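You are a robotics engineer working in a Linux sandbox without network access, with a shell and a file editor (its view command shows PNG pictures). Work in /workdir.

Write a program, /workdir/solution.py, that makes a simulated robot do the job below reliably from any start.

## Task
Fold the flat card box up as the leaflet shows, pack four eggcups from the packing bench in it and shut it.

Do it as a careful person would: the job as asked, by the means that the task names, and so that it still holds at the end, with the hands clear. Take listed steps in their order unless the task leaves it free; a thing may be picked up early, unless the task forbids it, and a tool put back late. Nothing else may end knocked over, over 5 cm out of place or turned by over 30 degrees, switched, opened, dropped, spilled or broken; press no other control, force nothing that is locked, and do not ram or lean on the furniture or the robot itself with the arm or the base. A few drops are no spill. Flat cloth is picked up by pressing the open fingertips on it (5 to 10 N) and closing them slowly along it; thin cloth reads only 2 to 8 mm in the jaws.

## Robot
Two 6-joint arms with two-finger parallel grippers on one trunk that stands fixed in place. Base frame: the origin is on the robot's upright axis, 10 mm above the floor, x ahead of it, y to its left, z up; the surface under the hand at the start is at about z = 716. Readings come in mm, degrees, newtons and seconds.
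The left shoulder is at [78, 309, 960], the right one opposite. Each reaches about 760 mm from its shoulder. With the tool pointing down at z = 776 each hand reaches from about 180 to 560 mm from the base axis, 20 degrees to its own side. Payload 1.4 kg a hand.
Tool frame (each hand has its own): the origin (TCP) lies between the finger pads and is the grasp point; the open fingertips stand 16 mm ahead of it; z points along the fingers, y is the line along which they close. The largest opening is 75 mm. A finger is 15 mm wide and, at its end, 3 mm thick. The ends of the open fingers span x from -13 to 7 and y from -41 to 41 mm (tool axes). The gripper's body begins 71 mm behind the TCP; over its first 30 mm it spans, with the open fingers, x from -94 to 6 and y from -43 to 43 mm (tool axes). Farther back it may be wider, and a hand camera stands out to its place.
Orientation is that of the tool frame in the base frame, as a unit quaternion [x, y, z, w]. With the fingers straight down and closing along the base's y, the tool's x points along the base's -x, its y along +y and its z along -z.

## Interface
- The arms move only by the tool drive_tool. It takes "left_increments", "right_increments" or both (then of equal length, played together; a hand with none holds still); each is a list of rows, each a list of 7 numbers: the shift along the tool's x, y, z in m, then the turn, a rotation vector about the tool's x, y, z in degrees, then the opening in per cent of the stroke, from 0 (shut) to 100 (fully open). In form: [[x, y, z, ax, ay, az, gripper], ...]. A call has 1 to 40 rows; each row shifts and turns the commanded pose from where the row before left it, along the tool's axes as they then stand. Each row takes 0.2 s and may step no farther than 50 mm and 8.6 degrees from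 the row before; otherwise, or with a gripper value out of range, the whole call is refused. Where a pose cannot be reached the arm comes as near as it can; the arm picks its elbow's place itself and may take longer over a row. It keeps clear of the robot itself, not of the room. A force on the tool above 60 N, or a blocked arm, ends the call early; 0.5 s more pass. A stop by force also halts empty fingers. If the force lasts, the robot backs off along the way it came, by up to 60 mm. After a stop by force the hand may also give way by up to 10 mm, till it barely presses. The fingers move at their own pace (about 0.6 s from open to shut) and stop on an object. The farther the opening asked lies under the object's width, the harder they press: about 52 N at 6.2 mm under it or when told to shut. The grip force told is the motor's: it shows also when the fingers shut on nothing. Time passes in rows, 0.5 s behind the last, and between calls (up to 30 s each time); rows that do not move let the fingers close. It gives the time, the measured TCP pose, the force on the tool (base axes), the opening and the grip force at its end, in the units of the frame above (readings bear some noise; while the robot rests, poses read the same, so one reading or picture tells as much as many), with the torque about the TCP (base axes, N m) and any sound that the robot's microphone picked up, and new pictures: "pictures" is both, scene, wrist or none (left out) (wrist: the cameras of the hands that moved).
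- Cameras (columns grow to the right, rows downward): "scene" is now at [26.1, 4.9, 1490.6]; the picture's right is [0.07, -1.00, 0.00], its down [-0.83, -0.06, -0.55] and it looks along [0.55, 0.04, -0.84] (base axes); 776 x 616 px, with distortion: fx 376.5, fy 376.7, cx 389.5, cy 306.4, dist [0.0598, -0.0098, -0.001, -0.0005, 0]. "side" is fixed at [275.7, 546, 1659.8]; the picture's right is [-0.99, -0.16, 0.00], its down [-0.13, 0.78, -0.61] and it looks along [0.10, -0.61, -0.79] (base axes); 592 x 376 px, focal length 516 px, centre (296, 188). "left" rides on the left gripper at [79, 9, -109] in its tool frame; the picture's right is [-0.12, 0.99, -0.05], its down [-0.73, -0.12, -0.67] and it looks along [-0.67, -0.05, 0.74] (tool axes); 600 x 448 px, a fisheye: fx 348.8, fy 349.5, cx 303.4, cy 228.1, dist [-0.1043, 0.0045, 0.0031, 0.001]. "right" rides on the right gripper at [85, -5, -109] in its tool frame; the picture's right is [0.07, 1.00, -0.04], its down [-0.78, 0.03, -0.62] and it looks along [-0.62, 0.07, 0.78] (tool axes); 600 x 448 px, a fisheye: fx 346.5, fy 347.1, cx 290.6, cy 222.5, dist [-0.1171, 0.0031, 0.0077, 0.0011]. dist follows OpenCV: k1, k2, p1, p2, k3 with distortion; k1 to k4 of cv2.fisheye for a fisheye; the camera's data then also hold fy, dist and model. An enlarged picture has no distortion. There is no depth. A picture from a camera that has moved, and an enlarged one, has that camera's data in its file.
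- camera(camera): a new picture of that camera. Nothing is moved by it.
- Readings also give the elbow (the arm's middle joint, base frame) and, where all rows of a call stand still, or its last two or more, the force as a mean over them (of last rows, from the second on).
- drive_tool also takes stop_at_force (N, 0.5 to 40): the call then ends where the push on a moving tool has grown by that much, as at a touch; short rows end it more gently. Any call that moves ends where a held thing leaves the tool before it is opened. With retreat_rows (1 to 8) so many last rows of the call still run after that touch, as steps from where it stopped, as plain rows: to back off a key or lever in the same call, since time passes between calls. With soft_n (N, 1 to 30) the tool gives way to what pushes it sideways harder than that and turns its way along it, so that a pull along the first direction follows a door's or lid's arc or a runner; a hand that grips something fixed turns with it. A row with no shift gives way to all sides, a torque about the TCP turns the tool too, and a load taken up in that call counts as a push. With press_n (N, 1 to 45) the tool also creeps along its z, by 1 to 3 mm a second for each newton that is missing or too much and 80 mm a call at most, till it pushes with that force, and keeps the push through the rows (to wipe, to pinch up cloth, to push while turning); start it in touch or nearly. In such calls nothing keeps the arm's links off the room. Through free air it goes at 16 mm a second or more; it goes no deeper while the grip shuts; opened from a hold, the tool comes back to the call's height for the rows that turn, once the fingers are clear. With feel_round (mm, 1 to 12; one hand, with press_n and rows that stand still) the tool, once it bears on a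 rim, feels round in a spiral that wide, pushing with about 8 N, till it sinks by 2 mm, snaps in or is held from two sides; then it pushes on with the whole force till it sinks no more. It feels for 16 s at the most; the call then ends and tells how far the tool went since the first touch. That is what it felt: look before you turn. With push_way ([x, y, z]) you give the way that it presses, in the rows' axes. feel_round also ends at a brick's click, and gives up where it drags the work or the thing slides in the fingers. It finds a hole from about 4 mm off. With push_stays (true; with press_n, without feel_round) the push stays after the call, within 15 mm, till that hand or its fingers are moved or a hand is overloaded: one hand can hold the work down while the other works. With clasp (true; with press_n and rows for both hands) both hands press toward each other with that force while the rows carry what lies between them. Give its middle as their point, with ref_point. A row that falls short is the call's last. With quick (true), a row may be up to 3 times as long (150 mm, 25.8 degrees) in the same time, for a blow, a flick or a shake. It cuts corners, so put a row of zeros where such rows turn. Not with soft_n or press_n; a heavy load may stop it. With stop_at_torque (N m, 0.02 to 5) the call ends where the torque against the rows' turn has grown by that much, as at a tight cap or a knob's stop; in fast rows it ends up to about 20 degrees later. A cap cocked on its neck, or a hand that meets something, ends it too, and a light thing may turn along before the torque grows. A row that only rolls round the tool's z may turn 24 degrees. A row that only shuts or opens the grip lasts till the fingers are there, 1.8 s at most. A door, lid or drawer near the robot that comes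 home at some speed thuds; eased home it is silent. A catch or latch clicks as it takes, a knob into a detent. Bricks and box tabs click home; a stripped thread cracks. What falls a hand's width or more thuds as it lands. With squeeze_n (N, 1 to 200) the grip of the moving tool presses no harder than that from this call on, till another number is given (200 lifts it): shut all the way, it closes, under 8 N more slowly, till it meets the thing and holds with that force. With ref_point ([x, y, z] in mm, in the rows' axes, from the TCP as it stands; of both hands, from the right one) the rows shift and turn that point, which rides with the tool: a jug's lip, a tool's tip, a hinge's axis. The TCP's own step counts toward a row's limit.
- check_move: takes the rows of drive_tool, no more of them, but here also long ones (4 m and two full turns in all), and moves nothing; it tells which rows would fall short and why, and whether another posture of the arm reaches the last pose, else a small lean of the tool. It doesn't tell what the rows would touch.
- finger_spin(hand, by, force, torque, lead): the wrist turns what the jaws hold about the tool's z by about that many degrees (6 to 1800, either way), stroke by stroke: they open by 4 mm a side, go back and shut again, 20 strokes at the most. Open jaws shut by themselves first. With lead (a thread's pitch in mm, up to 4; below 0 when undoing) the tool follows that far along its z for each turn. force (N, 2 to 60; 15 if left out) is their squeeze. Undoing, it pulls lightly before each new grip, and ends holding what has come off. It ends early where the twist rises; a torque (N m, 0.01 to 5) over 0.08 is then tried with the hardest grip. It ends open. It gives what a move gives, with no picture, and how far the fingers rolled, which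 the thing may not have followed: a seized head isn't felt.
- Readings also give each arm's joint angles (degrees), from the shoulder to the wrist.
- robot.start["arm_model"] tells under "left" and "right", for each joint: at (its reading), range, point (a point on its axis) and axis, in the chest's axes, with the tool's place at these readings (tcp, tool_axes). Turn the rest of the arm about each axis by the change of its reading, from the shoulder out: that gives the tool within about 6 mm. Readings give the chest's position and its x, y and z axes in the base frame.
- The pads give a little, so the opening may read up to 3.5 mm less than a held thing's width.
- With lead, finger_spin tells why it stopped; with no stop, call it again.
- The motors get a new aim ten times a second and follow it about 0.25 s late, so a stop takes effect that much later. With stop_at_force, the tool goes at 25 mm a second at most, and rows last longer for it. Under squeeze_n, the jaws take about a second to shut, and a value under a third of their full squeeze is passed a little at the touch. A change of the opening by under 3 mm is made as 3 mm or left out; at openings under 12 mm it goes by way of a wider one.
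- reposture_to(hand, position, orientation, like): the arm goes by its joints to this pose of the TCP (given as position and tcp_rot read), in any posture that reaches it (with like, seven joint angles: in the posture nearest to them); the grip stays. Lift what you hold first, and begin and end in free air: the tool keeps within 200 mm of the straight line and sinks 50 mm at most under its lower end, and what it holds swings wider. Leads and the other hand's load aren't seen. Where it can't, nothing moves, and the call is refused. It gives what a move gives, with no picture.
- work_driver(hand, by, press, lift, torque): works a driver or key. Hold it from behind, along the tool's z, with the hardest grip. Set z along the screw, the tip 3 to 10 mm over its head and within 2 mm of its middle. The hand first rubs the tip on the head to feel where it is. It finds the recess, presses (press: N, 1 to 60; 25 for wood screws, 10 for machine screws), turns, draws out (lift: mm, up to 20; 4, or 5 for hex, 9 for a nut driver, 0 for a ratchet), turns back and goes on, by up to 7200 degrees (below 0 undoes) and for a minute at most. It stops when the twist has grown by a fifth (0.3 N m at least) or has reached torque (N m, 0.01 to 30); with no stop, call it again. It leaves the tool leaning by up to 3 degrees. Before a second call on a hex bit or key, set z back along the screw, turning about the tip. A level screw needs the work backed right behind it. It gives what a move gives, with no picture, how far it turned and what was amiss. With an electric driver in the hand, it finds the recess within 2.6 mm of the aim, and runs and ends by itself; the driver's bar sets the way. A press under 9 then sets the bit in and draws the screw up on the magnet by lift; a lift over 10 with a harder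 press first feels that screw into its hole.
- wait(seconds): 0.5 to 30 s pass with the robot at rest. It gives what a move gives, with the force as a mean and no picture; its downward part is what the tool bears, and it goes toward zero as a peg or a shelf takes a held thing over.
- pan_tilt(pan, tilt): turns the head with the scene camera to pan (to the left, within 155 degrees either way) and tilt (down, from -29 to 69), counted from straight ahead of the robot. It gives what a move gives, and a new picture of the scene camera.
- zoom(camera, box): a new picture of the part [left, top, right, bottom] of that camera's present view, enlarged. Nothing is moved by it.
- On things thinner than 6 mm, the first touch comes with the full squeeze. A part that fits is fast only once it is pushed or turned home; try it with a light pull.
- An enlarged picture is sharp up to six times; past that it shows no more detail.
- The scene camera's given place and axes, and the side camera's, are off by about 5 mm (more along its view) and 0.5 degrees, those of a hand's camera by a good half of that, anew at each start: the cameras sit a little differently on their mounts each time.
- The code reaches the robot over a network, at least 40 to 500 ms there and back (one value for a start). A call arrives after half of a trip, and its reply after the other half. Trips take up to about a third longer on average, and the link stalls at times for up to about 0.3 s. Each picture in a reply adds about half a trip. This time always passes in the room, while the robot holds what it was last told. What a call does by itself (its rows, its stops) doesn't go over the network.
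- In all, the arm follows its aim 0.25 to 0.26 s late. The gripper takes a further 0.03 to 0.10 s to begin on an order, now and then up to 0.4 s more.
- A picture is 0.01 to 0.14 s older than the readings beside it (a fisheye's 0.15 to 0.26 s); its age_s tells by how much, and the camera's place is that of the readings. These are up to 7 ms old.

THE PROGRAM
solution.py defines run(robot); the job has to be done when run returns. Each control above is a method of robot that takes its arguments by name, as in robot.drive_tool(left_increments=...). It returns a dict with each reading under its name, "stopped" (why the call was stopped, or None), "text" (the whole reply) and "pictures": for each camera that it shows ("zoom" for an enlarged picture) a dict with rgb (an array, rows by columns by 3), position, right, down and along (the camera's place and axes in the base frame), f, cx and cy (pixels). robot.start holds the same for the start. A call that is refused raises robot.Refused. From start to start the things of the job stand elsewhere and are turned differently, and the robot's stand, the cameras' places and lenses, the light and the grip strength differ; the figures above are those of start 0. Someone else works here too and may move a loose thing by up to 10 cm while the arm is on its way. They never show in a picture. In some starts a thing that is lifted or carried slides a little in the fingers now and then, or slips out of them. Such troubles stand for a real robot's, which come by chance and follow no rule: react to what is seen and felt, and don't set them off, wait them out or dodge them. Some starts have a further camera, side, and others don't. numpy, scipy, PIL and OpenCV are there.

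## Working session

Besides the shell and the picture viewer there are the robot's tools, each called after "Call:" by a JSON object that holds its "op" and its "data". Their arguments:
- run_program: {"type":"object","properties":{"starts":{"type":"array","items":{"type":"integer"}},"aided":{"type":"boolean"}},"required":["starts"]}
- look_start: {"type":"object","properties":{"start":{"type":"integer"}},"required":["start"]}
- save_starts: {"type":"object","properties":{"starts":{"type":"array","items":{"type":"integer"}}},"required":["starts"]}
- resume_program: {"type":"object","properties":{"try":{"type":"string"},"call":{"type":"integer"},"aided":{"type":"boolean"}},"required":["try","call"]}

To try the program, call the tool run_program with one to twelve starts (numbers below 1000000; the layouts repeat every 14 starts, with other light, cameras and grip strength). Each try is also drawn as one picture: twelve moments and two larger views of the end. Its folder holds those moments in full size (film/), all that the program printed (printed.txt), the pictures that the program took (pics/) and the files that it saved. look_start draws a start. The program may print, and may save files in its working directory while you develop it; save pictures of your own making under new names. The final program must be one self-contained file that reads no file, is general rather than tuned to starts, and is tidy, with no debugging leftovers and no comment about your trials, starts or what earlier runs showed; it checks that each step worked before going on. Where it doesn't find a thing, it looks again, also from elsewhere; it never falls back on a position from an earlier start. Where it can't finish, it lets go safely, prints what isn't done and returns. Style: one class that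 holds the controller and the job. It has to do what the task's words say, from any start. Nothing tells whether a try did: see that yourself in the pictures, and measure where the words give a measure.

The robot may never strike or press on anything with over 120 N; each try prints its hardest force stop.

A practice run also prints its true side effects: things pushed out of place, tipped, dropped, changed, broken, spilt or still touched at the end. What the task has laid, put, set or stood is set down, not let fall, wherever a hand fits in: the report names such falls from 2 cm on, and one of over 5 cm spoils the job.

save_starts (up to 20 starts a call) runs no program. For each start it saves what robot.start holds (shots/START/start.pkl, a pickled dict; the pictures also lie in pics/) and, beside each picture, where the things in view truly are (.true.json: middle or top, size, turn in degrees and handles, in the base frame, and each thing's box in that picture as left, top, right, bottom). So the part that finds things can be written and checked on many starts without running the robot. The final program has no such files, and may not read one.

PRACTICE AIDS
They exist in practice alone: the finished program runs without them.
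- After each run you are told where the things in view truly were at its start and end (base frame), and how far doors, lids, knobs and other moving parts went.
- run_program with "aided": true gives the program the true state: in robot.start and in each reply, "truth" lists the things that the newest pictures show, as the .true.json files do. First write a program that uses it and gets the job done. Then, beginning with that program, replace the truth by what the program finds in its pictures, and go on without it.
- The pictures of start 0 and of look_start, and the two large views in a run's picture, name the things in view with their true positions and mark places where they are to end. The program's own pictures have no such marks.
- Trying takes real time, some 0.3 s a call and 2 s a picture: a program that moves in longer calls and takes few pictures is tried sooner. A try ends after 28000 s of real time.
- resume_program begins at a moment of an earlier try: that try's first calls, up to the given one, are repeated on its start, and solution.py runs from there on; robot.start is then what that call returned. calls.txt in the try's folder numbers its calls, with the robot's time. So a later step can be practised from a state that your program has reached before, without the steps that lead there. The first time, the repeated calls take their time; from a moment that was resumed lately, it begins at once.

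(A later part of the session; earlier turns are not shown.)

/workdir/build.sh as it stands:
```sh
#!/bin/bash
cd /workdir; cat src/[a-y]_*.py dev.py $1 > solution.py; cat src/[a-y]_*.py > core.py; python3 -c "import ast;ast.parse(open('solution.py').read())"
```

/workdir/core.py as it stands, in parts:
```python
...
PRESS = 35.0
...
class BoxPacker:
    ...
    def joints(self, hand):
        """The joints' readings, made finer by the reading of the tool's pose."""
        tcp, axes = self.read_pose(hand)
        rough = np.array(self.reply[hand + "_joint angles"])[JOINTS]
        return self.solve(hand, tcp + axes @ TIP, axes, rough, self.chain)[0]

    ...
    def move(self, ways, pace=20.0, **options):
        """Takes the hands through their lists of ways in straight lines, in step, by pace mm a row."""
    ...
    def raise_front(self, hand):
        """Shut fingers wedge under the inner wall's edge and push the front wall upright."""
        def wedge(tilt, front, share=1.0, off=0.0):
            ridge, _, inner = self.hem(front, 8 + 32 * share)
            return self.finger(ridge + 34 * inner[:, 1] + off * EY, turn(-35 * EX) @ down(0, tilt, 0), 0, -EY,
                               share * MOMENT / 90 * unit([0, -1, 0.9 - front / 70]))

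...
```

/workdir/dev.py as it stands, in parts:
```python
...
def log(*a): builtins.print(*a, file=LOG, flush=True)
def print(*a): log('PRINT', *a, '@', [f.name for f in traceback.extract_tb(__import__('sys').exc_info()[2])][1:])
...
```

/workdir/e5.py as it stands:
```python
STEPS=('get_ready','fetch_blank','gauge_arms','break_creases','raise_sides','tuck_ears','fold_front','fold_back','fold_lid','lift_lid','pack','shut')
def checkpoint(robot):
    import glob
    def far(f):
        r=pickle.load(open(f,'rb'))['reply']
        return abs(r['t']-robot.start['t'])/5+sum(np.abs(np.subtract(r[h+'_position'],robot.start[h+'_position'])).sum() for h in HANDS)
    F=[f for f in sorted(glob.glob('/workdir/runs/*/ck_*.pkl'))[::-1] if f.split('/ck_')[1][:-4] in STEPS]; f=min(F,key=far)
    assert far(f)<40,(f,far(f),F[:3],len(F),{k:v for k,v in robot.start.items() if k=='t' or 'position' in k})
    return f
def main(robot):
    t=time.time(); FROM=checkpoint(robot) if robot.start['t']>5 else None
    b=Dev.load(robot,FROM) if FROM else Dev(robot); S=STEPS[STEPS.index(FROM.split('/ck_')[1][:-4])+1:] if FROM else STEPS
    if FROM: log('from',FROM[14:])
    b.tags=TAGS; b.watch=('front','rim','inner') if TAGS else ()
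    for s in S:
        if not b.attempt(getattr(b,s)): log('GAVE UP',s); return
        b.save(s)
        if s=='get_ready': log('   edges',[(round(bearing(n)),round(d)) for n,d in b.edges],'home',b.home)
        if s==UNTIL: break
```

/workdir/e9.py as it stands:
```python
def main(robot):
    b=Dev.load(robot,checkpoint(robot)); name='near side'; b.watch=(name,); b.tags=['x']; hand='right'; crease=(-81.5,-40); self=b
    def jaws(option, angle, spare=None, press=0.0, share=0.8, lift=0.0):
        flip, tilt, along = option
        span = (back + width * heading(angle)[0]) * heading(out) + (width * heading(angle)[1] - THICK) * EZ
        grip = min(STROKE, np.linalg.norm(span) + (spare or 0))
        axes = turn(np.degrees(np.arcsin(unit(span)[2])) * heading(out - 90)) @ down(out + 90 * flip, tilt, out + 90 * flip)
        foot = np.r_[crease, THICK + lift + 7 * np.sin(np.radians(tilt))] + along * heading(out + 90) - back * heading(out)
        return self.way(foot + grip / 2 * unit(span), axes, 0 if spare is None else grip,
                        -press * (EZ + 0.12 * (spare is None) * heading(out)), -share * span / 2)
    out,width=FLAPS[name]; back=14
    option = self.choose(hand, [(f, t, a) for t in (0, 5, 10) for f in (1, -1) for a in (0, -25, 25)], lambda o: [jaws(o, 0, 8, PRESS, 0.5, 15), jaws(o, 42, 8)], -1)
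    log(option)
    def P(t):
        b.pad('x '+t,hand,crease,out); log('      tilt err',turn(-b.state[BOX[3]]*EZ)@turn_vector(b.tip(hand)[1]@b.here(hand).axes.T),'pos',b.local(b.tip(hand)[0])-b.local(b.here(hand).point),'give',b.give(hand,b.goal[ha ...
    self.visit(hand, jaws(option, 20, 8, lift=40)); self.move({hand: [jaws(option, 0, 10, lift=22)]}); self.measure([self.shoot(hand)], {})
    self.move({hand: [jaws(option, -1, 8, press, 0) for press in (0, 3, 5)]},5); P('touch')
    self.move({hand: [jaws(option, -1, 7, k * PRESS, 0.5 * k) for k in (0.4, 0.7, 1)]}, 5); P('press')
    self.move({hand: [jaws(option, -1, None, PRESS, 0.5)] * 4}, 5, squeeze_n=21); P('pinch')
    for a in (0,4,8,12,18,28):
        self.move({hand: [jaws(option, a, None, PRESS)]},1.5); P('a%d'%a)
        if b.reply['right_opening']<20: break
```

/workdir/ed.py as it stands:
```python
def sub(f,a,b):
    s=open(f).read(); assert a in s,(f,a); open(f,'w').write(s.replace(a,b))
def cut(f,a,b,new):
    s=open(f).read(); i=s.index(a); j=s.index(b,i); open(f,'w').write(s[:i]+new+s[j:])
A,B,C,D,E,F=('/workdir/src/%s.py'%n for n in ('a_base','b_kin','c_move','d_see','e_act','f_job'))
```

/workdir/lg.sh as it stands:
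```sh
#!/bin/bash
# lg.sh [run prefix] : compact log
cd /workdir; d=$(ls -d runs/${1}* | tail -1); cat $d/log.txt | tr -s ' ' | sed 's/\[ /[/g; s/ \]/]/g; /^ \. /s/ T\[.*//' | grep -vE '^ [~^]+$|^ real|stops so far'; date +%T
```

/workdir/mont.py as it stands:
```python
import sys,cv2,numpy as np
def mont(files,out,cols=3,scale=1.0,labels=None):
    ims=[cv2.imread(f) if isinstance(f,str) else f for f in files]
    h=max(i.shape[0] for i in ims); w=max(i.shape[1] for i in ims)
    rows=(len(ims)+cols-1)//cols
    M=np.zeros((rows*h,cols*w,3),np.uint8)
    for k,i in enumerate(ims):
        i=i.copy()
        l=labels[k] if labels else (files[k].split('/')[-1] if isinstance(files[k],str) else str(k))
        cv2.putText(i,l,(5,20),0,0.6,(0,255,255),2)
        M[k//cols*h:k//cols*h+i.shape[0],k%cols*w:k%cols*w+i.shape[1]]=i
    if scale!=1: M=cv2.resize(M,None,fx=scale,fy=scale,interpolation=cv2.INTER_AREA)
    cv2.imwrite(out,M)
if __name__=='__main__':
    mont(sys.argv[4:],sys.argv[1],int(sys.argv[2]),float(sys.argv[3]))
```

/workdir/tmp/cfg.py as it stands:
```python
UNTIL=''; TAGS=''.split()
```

Call:
{"op": "resume_program", "data": {"try": "082_start151", "call": 82, "aided": true}}

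```text
start 151: the program ran to its end; ended at 185 s after 22 calls; force stops 0; side effects: cup box is still touched; picture: runs/084_start151/film.png
truly, at the start (base frame, mm): flat card box middle [537.0, -54.0, 730.0], turned 161.0 degrees; eggcup middle [539.0, 188.0, 746.0], turned 175.0 degrees; flat card box inside top [536.0, -56.0, 731.0], turned 161.0 degrees; eggcup middle [382.0, 289.0, 746.0], turned 95.0 degrees; eggcup middle [336.0, 107.0, 746.0], turned 27.0 degrees; eggcup middle [458.0, 208.0, 746.0], turned 155.0 degrees; flat card box right back ear middle [400.0, -126.0, 730.0], turned to 0.0 degrees (shut 90.0, open 0.0); flat card box right lid wing middle [374.0, -234.0, 730.0], turned to 0.0 degrees (shut 90.0, open 0.0); flat card box right side middle [435.0, -20.0, 730.0], turned to -0.0 degrees (shut 90.0, open 0.0); flat card box back wall middle [501.0, -160.0, 730.0], turned to -0.0 degrees (shut 90.0, open 0.0); flat card box lid middle [466.0, -262.0, 730.0], turned to 0.0 degrees (shut 90.0, open 0.0); flat card box right front ear middle [472.0, 87.0, 730.0], turned to -0.0 degrees (shut 90.0, open 0.0); flat card box lid flap middle [434.0, -359.0, 730.0], turned to 0.0 degrees (shut 90.0, open 0.0); flat card box inner wall middle [591.0, 107.0, 730.0], turned to -0.0 degrees (shut 90.0, open 0.0); flat card box left back ear middle [602.0, -194.0, 730.0], turned to 0.0 degrees (shut 90.0, open 0.0); flat card box front wall middle [573.0, 52.0, 730.0], turned to -0.0 degrees (shut 90.0, open 0.0)
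truly, at the end (base frame, mm): flat card box middle [564.0, -69.0, 730.0], turned 163.0 degrees; eggcup middle [409.0, 380.0, 746.0], turned -155.0 degrees; flat card box inside top [563.0, -71.0, 731.0], turned 163.0 degrees; eggcup middle [341.0, 424.0, 746.0], turned -160.0 degrees; eggcup middle [484.0, 356.0, 746.0], turned 110.0 degrees; eggcup middle [541.0, 417.0, 746.0], turned 72.0 degrees; flat card box right back ear middle [429.0, -145.0, 730.0], turned to 0.3 degrees (shut 90.0, open 0.0); flat card box right side middle [461.0, -38.0, 730.0], turned to 0.1 degrees (shut 90.0, open 0.0); flat card box back wall middle [531.0, -177.0, 730.0], turned to 0.2 degrees (shut 90.0, open 0.0); flat card box right lid wing middle [407.0, -255.0, 730.0], turned to 0.0 degrees (shut 90.0, open 0.0); flat card box lid middle [500.0, -279.0, 730.0], turned to -0.2 degrees (shut 90.0, open 0.0); flat card box right front ear middle [494.0, 69.0, 730.0], turned to 0.0 degrees (shut 90.0, open 0.0); flat card box left back ear middle [634.0, -207.0, 730.0], turned to 0.0 degrees (shut 90.0, open 0.0); flat card box front wall middle [596.0, 38.0, 730.0], turned to 0.1 degrees (shut 90.0, open 0.0); flat card box left side middle [666.0, -100.0, 730.0], turned to 0.1 degrees (shut 90.0, open 0.0); flat card box wall top middle [604.0, 66.0, 730.0], turned to 0.0 degrees (shut 90.0, open 0.0)
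truly, parts that move: flat card box right back ear turns from 90 (shut) to 0 (open) degrees: 0 at the start, 0 to 0.3 on the way, 0.3 at the end; flat card box right lid wing turns from 90 (shut) to 0 (open) degrees: 0 at the start, 0 to 0 on the way, 0 at the end; flat card box right side turns from 90 (shut) to 0 (open) degrees: -0 at the start, -0 to 8.2 on the way, 0.1 at the end; flat card box back wall turns from 90 (shut) to 0 (open) degrees: -0 at the start, -0 to 0.2 on the way, 0.2 at the end; flat card box lid turns from 90 (shut) to 0 (open) degrees: 0 at the start, -0.2 to 0 on the way, -0.2 at the end; flat card box right front ear turns from 90 (shut) to 0 (open) degrees: -0 at the start, -0 to -0 on the way, 0 at the end; flat card box lid flap turns from 90 (shut) to 0 (open) degrees: 0 at the start, 0 to 0 on the way, 0 at the end; flat card box inner wall turns from 90 (shut) to 0 (open) degrees: -0 at the start, -0 to -0 on the way, -0 at the end
```

```bash
cd /workdir; tr -s ' ' < runs/084*/log.txt | cut -c1-200; ./py mont.py tmp/a.png 3 0.7 $(ls runs/084*/p*_right.jpg | tail -n +2)
```

```text
(-1, 10, 25)
86 LOOK r134/138 [532.5 -51.6 -18.9] err [-4.5 2.4 -0.1] 
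 . 88 x touch u 58.0 v 31 z 0.4 Fu -0.2 Fv -0.2 Fz -6.0 g 73.8 0 T[537 -54 730 -19 t0] NS=-0.0
 tilt err [0.1 0.1 0.3] pos [0.9 0.8 1.8] give [ 0. 1.5 0.8 0.5 -0.3 0.1]
 . 90 x press u 61.2 v 33 z -5.4 Fu 0.9 Fv 0.8 Fz -33.5 g 73.4 0 T[537 -54 730 -19 t0] NS=0.0
 tilt err [ 0.5 2.2 -0.5] pos [-2.9 -1.8 -5.4] give [ 0. 10.7 6. 5.6 -4.9 1.2]
 . 92 x pinch u 55.6 v 36 z -5.6 Fu -3.7 Fv 0.8 Fz -34.1 g 61.0 9 T[532 -53 730 -19 t0] NS=-0.0
 tilt err [-1. 1.8 -0.4] pos [-7. -4.7 -5.9] give [-1. 10.3 5.2 1.5 -1.2 0. ]
 . 94 x a0 u 55.0 v 37 z -5.9 Fu -3.4 Fv 1.0 Fz -33.2 g 59.6 17 T[532 -54 730 -19 t0] NS=0.1
 tilt err [-1.2 1.4 -0.3] pos [-7.1 -5.5 -6.8] give [-1. 10.4 5.4 2.3 -2.4 0.4]
 . 96 x a4 u 46.3 v 40 z -5.3 Fu -2.9 Fv 0.7 Fz -32.2 g 59.6 17 T[539 -58 730 -18 t0] NS=0.6
 tilt err [-2.5 -1.4 0.4] pos [ 1.4 -8.3 -8.3] give [-1. 10.4 5.3 0.3 -0.6 -0.2]
 . 98 x a8 u 37.7 v 43 z -4.1 Fu -2.6 Fv 0.2 Fz -32.5 g 59.3 17 T[546 -63 730 -18 t0] NS=1.6
 tilt err [-3.7 -3.5 0.6] pos [ 9.8 -10.8 -9.7] give [-1. 10.4 5.1 -1.8 1.1 -0.7]
 . 100 x a12 u 36.8 v 43 z -0.7 Fu -2.8 Fv -0.0 Fz -32.5 g 59.3 17 T[547 -64 730 -18 t0] NS=4.9
 tilt err [-4. -3.7 0.9] pos [ 10.4 -11.7 -9.6] give [-1. 10.4 5. -4. 2.7 -1.2]
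 . 102 x a18 u 30.2 v 45 z 2.5 Fu -2.9 Fv -0.5 Fz -32.0 g 59.1 17 T[552 -66 730 -18 t0] NS=8.2
 tilt err [-4.7 -5.3 2.1] pos [ 16. -13.5 -10.7] give [-1. 10.4 4.8 -7.4 5.1 -2. ]
 . 104 x a28 u 4.0 v 45 z 4.2 Fu -2.8 Fv -1.4 Fz -30.6 g 45.8 0 T[564 -70 730 -17 t0] NS=0.1
 tilt err [-4.5 -9.4 2.5] pos [ 33.7 -14.1 -13.8] give [ -1. 10.4 4.3 -13.4 8.8 -3.4]
```

View /workdir/tmp/a.png

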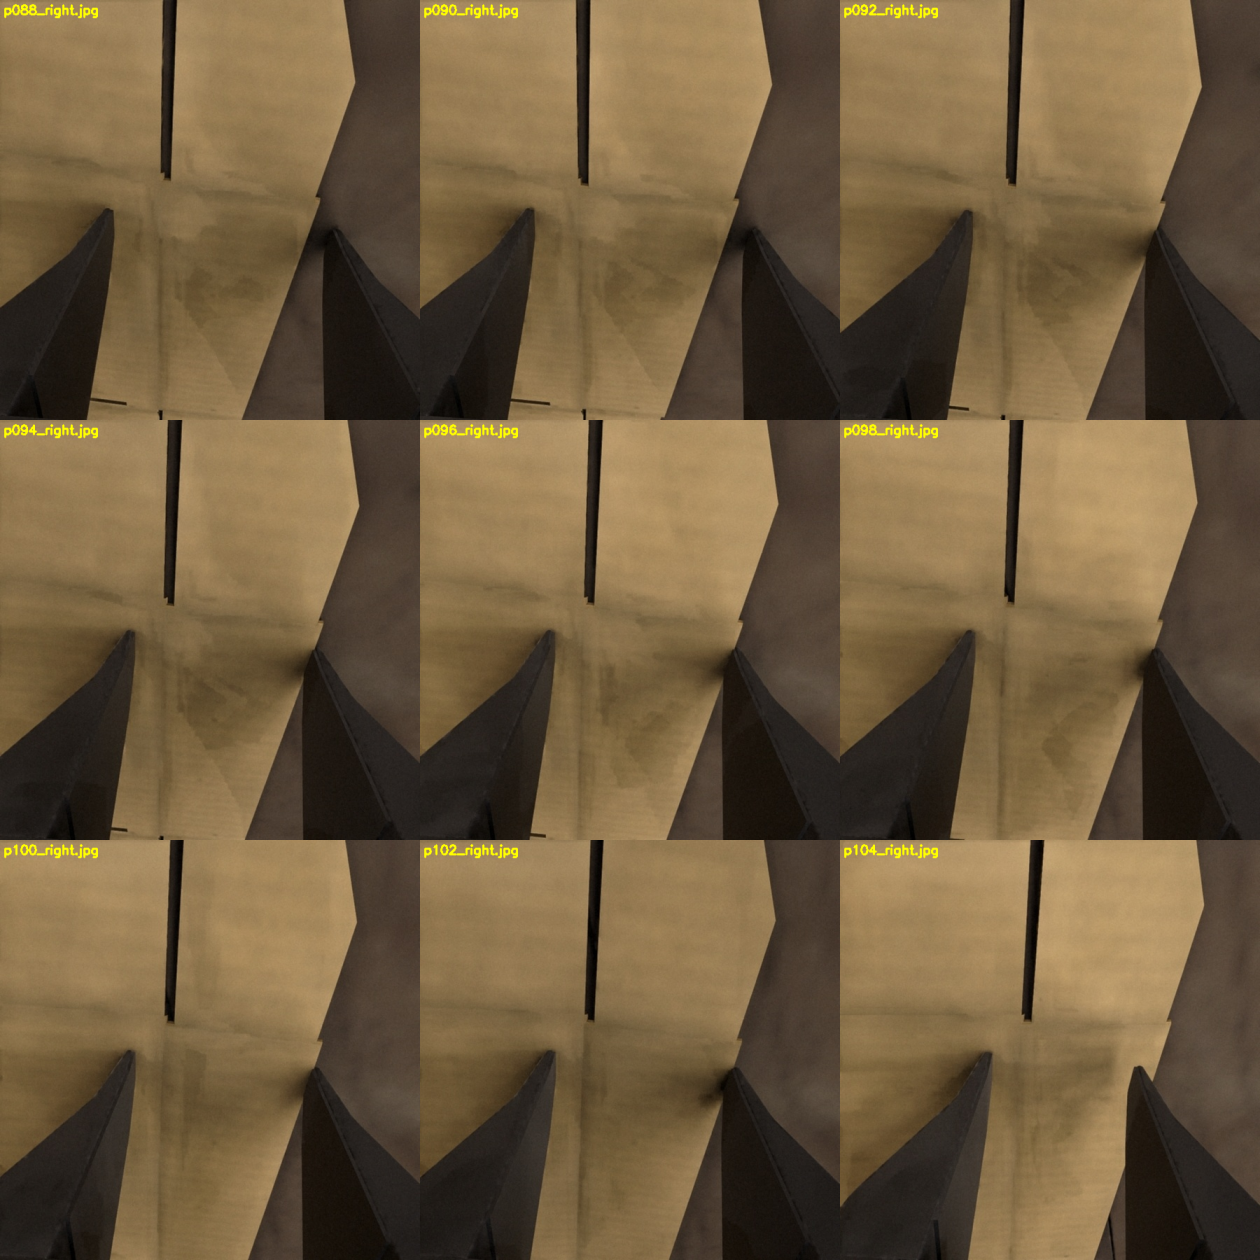

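```bash
cd /workdir && cat > tmp/ed1.py <<'EOF'
from ed import *
f='/workdir/e9.py'
sub(f,"0.12 * (spare","0.0 * (spare")
sub(f,"share=0.8","share=1.0")
cut(f,"    self.move({hand: [jaws(option, -1, 8","        if b.reply","""    self.move({hand: [jaws(option, -1, 8, press, 0) for press in (0, 3, 5)]+[jaws(option, -1, 7, k * PRESS, 0.5 * k) for k in (0.4, 0.7, 1)]}, 5)
    self.move({hand: [jaws(option, -1, None, PRESS, 0.5)] * 4}, 5, squeeze_n=21); P('pinch'); log(b.joints(hand),b.reply['right_contact_force'],b.reply['right_wrist_torque'])
    for lo,a in ((0,14),(14,28)):
        self.move({hand: [jaws(option, k, None, PRESS) for k in np.linspace(lo,a,10)]}); P('a%d'%a); log(b.joints(hand),b.reply['right_contact_force'],b.reply['right_wrist_torque'])
""")
EOF
./py tmp/ed1.py; ./build.sh "e4.py tmp/cfg.py e5.py e9.py"
```

```text
(no output)
```

Call:
{"op": "resume_program", "data": {"try": "082_start151", "call": 82, "aided": true}}

```text
start 151: the program ran to its end; ended at 180 s after 11 calls; force stops 0; side effects: cup box is still touched; cup box right side is still touched; picture: runs/085_start151/film.png
truly, at the start (base frame, mm): flat card box middle [537.0, -54.0, 730.0], turned 161.0 degrees; eggcup middle [539.0, 188.0, 746.0], turned 175.0 degrees; flat card box inside top [536.0, -56.0, 731.0], turned 161.0 degrees; eggcup middle [382.0, 289.0, 746.0], turned 95.0 degrees; eggcup middle [336.0, 107.0, 746.0], turned 27.0 degrees; eggcup middle [458.0, 208.0, 746.0], turned 155.0 degrees; flat card box right back ear middle [400.0, -126.0, 730.0], turned to 0.0 degrees (shut 90.0, open 0.0); flat card box right lid wing middle [374.0, -234.0, 730.0], turned to 0.0 degrees (shut 90.0, open 0.0); flat card box right side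 middle [435.0, -20.0, 730.0], turned to -0.0 degrees (shut 90.0, open 0.0); flat card box back wall middle [501.0, -160.0, 730.0], turned to -0.0 degrees (shut 90.0, open 0.0); flat card box lid middle [466.0, -262.0, 730.0], turned to 0.0 degrees (shut 90.0, open 0.0); flat card box right front ear middle [472.0, 87.0, 730.0], turned to -0.0 degrees (shut 90.0, open 0.0); flat card box lid flap middle [434.0, -359.0, 730.0], turned to 0.0 degrees (shut 90.0, open 0.0); flat card box inner wall middle [591.0, 107.0, 730.0], turned to -0.0 degrees (shut 90.0, open 0.0); flat card box left back ear middle [602.0, -194.0, 730.0], turned to 0.0 degrees (shut 90.0, open 0.0); flat card box front wall middle [573.0, 52.0, 730.0], turned to -0.0 degrees (shut 90.0, open 0.0)
truly, at the end (base frame, mm): flat card box middle [531.0, -52.0, 730.0], turned 162.0 degrees; eggcup middle [409.0, 380.0, 746.0], turned -155.0 degrees; flat card box inside top [530.0, -54.0, 731.0], turned 162.0 degrees; eggcup middle [341.0, 424.0, 746.0], turned -160.0 degrees; eggcup middle [484.0, 356.0, 746.0], turned 110.0 degrees; eggcup middle [541.0, 417.0, 746.0], turned 72.0 degrees; flat card box right back ear middle [396.0, -125.0, 740.0], turned to 0.1 degrees (shut 90.0, open 0.0); flat card box right side middle [431.0, -19.0, 740.0], turned to 23.2 degrees (shut 90.0, open 0.0); flat card box back wall middle [496.0, -159.0, 730.0], turned to 0.0 degrees (shut 90.0, open 0.0); flat card box right lid wing middle [369.0, -233.0, 730.0], turned to 0.0 degrees (shut 90.0, open 0.0); flat card box lid middle [462.0, -261.0, 730.0], turned to -0.0 degrees (shut 90.0, open 0.0); flat card box right front ear middle [467.0, 87.0, 740.0], turned to 0.0 degrees (shut 90.0, open 0.0); flat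 card box front wall middle [566.0, 54.0, 730.0], turned to 0.0 degrees (shut 90.0, open 0.0); flat card box left back ear middle [597.0, -192.0, 730.0], turned to 0.0 degrees (shut 90.0, open 0.0); flat card box left side middle [633.0, -86.0, 730.0], turned to 0.0 degrees (shut 90.0, open 0.0); flat card box wall top middle [576.0, 81.0, 730.0], turned to -0.0 degrees (shut 90.0, open 0.0)
truly, parts that move: flat card box right back ear turns from 90 (shut) to 0 (open) degrees: 0 at the start, 0 to 0.1 on the way, 0.1 at the end; flat card box right lid wing turns from 90 (shut) to 0 (open) degrees: 0 at the start, 0 to 0 on the way, 0 at the end; flat card box right side turns from 90 (shut) to 0 (open) degrees: -0 at the start, -0 to 23.5 on the way, 23.2 at the end; flat card box back wall turns from 90 (shut) to 0 (open) degrees: -0 at the start, -0 to -0 on the way, 0 at the end; flat card box lid turns from 90 (shut) to 0 (open) degrees: 0 at the start, 0 to 0 on the way, -0 at the end; flat card box right front ear turns from 90 (shut) to 0 (open) degrees: -0 at the start, -0 to -0 on the way, 0 at the end; flat card box lid flap turns from 90 (shut) to 0 (open) degrees: 0 at the start, 0 to 0 on the way, 0 at the end; flat card box inner wall turns from 90 (shut) to 0 (open) degrees: -0 at the start, -0 to -0 on the way, -0 at the end
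```

```bash
cd /workdir; tr -s ' ' < runs/085*/log.txt | cut -c1-200
```

```text
(-1, 10, 25)
86 LOOK r135/138 [532. -51.3 -18.8] err [-5. 2.7 -0.1] 
 . 89 x pinch u 56.2 v 37 z -5.6 Fu 0.9 Fv 1.0 Fz -33.2 g 60.5 16 T[531 -52 730 -19 t0] NS=-0.0
 tilt err [-0.6 2. -0.5] pos [-7.8 -4.9 -6. ] give [ 0. 10.7 6.1 5.6 -4.9 1.2]
[ 32.8 46. 98.1 27.4 83.7 -35. ] [1.3, 1.2, 33.6] [-0.33, -0.55, -0.14]
 . 91 x a14 u 54.1 v 36 z 4.8 Fu 0.3 Fv 0.9 Fz -31.8 g 59.8 17 T[531 -52 730 -18 t0] NS=11.6
 tilt err [-2.4 0.2 -0. ] pos [-7. -4.7 -7.5] give [ 0. 11. 5.9 0.4 -1.2 -0.1]
[ 29.8 51.9 85.3 42. 77.1 -37.9] [1.6, 4.1, 33.9] [-0.61, -1.13, 0.02]
 . 93 x a28 u 51.3 v 38 z 16.2 Fu -0.8 Fv 0.6 Fz -31.9 g 52.9 10 T[531 -52 730 -18 t0] NS=23.3
 tilt err [-3. 1.4 0.6] pos [-11. -6.2 -6.9] give [ 0. 11. 5.3 -7.7 4.5 -2. ]
[ 26.4 60.6 69.2 58.7 69.3 -42.3] [-0.2, 2.3, 32.4] [-0.5, -0.79, 0.05]
```

```bash
cd /workdir && cat > pr2.py <<'EOF'
import re,glob,sys
Wd=dict(FS=50.2,NS=50.2,FW=41.6,NW=41.6,inner=53.4,flap=40)
for d in sorted(g for a in sys.argv[1:] for g in glob.glob('runs/%s_*'%a)):
    out=[];cur=[];seen=set()
    for l in open(d+'/log.txt'):
        m=re.match(r'\s+\. \d+ (pinched|a \d+) u (\S+) v (\S+) z (\S+) Fu (\S+) Fv (\S+) Fz (\S+) g (\S+) (\d+)',l)
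        if m: cur.append(m.groups())
        elif 'LOOK s' in l and cur:
            r=re.findall(r'(\w+)=(-?\d+)\((-?\d*)\)',l)[0]
            if r[0] not in seen: out.append('%s=%s:'%r[:2]+'/'.join('%.0f'%(float(c[7])-Wd[r[0]]) for c in cur))
            seen.add(r[0]); cur=[]
    print(d[-3:],*out)
EOF
./py pr2.py 076 082; ./lg.sh 082_start152 | sed -n '/checkpoint break_creases/,/checkpoint tuck_ears/p' | grep -E "LOOK|bent|PRINT" | cut -c1-170;  ./lg.sh 082_start152 | sed -n '/checkpoint fold_lid/,/checkpoint lift_lid/p' | head -16| cut -c1-170
```

```text
140 FS=22:9/8/11/-3 inner=23:15/12/18/2 FW=24:11/9/12/-2 flap=24:13/10/21/8 NS=28:9/8/19/6 NW=26:17/8/18/5
141 NS=18:10/8/13/6 inner=22:16/12/19/-1 FS=22:12/10/11/-3 FW=22:10/9/18/-2 flap=24:14/10/21/1
142 NS=21:8/7/16/9 inner=22:14/11/16/-2 FS=24:12/10/13/-4 FW=24:11/9/12/-3 flap=25:12/11/16/1
143 NS=20:9/7/13/-3 inner=18:12/11/15/-4 FS=22:11/9/10/-3 FW=21:10/-2/9/-3 flap=20:10/9/17/-1
144 FS=22:6/5/10/-3 inner=24:16/10/19/1 FW=22:13/11/13/-3 flap=17:14/9/19/-1 NS=23:9/5/18/-3 NW=18:16/7/17/-3
145 FS=25:12/10/10/4
146 NS=21:9/8/12/-4 inner=20:14/11/16/-8 FS=22:10/8/10/-4 FW=23:10/8/12/-3 flap=26:14/12/16/8 NW=21:12/10/16/-3
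147 FS=23:12/9/13/-4 inner=22:18/12/20/7 FW=26:12/10/11/4 flap=23:20/10/20/8 NS=29:11/9/20/8 NW=25:12/9/15/4
148 FS=23:8/6/14/-3 inner=20:12/10/16/-4 FW=23:11/-2/16/-3 flap=25:11/10/17/7 NS=22:13/11/16/-4 NW=20:11/9/15/-3
149 FS=28:10/9/12/4 inner=23:14/12/17/8 FW=24:10/8/11/-3 flap=26:14/11/18/10 NS=2:20/-50/15 NW=27:18/9/16/6
150 NS=26:16/11/16/5 inner=18:10/9/18/-4 FS=20:10/8/14/-3 FW=22:9/8/12/-3 flap=23:15/11/20/3 NW=22:13/11/15/-3
151 NS=1:10/-50/7/-50
152 NS=20:11/9/19/-4 inner=17:14/12/16/-8 FS=22:9/8/11/-3 FW=22:12/10/12/-3 flap=19:14/10/20/-1 NW=21:15/12/15/-3
153 NS=22:17/12/19/-3 inner=22:13/11/17/-4 FS=20:10/9/10/-3 FW=22:11/9/12/-3 flap=26:11/10/14/7
279 LOOK s286/291 [394.8 -10.8 -0.4] err [1.8 -2.8 -0.4] 
283 LOOK s222/229 [395. -10.8 -0.4] err [2.2 -2.6 -0.4] 
 . 290 bent u -34.2 v -16 z 16.0 Fu -6.7 Fv -1.1 Fz -12.4 g 50.0 4
297 LOOK s192/204 r61/96 [394.6 -11.2 -0.4] err [1.8 -2.4 -0.4] FS=92(93) FFE=-33(-37) FBE=-31(-37) 
301 LOOK s247/263 [394.6 -11.2 -0.4] err [1.6 -2.2 -0.4] 
305 LOOK s199/208 [394.4 -11.3 -0.4] err [1.6 -2.5 -0.4] FBE=-31(-37) 
 . 310 bent u -39.4 v 15 z 18.3 Fu -4.6 Fv 0.2 Fz -14.1 g 49.7 2
317 LOOK s195/212 r118/141 [394.7 -11.2 -0.4] err [1.5 -2.2 -0.4] FBE=-31(-37) NS=95(94) NFE=107(-39) NBE=-39(-39) 
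329 LOOK s199/212 r107/119 [394.8 -11.3 -0.4] err [1.6 -2.3 -0.4] FS=88(89) FBE=84(83) NFE=107(-39) 
341 LOOK s168/208 r55/78 [394.9 -11.6 -0.4] err [1.7 -2.6 -0.4] NS=106(89) NFE=107(-39) NBE=1(85) 
353 LOOK s166/207 r52/76 [395.1 -11.6 -0.4] err [1.7 -2.4 -0.2] NS=107(90) NFE=107(-39) NBE=-0(89) 
365 LOOK s205/220 r69/90 [395.1 -11.6 -0.4] err [1.5 -2.4 -0.2] NS=90(88) NFE=107(-38) NBE=88(89) 
369 LOOK s252/276 [395.3 -11.6 -0.5] err [1.3 -2.6 -0.5] 
373 LOOK s151/168 [395.3 -11.7 -0.4] err [1.7 -2.5 -0.3] NFE=107(-38) 
385 LOOK s151/169 l75/81 [395.2 -11.9 -0.4] err [1.6 -2.7 -0.3] FS=89(89) FFE=88(86) NFE=107(-38) 
== checkpoint fold_lid call 527 t 1361.4 T[393 -8 750 -1 t9] front=89.4? rim=88.0? inner=91.2 back=8.9 flap=61.5 FS=89.1 FFE=89.7? FBE=82.5 FW=95.1 NS=80.8 NFE=-53.5? NBE
531 LOOK s0/280 [396.2 -10.7 -1.4] err [3.2 -3.7 -0.4] LOST
532 LOOK s149/292 [395.8 -9.7 -1.6] err [2.8 -2.7 -0.6] back=10() 
536 LOOK s132/204 [395.7 -9.6 -1.5] err [2.3 -3. -0.4] NS=91(81) NFE=91(-53) 
 . 539 held u 212.9 v 1 z 53.0 Fu 0.7 Fv -0.1 Fz -0.6 g 2.1 35
 . 540 up u 70.7 v 2 z 213.4 Fu 0.9 Fv -1.0 Fz 2.9 g 2.1 36
 . 542 rest u 184.2 v 1 z 124.8 Fu 1.9 Fv 0.4 Fz 0.3 g 2.1 35
544 LOOK s118/188 [395.5 -9.6 -1.4] err [2.1 -3. -0.4] back=14(13) NS=91(81) NFE=91(-53) 
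 . 547 held u 209.1 v -2 z 64.2 Fu 0.8 Fv -0.1 Fz 0.4 g 2.1 36
 . 548 up u 70.1 v -0 z 213.0 Fu 0.6 Fv -0.2 Fz 3.7 g 2.1 36
 . 550 rest u 185.3 v -1 z 121.7 Fu 1.9 Fv -0.6 Fz 2.8 g 2.1 36
552 LOOK s123/183 [395.4 -9.5 -1.2] err [2. -2.9 -0.2] back=15(15) NS=91(81) NFE=91(-53) 
 . 555 held u 208.8 v 2 z 67.4 Fu 0.7 Fv -0.2 Fz 0.0 g 2.1 36
 . 556 up u 70.5 v 3 z 212.5 Fu 1.1 Fv -1.0 Fz 2.8 g 2.1 35
 . 558 rest u 183.8 v 1 z 123.7 Fu 2.2 Fv -1.1 Fz 3.0 g 2.1 36
560 LOOK s113/184 [395.4 -9.7 -1.2] err [2. -3.1 -0.2] back=15(14) NS=91(81) NFE=91(-53) 
```

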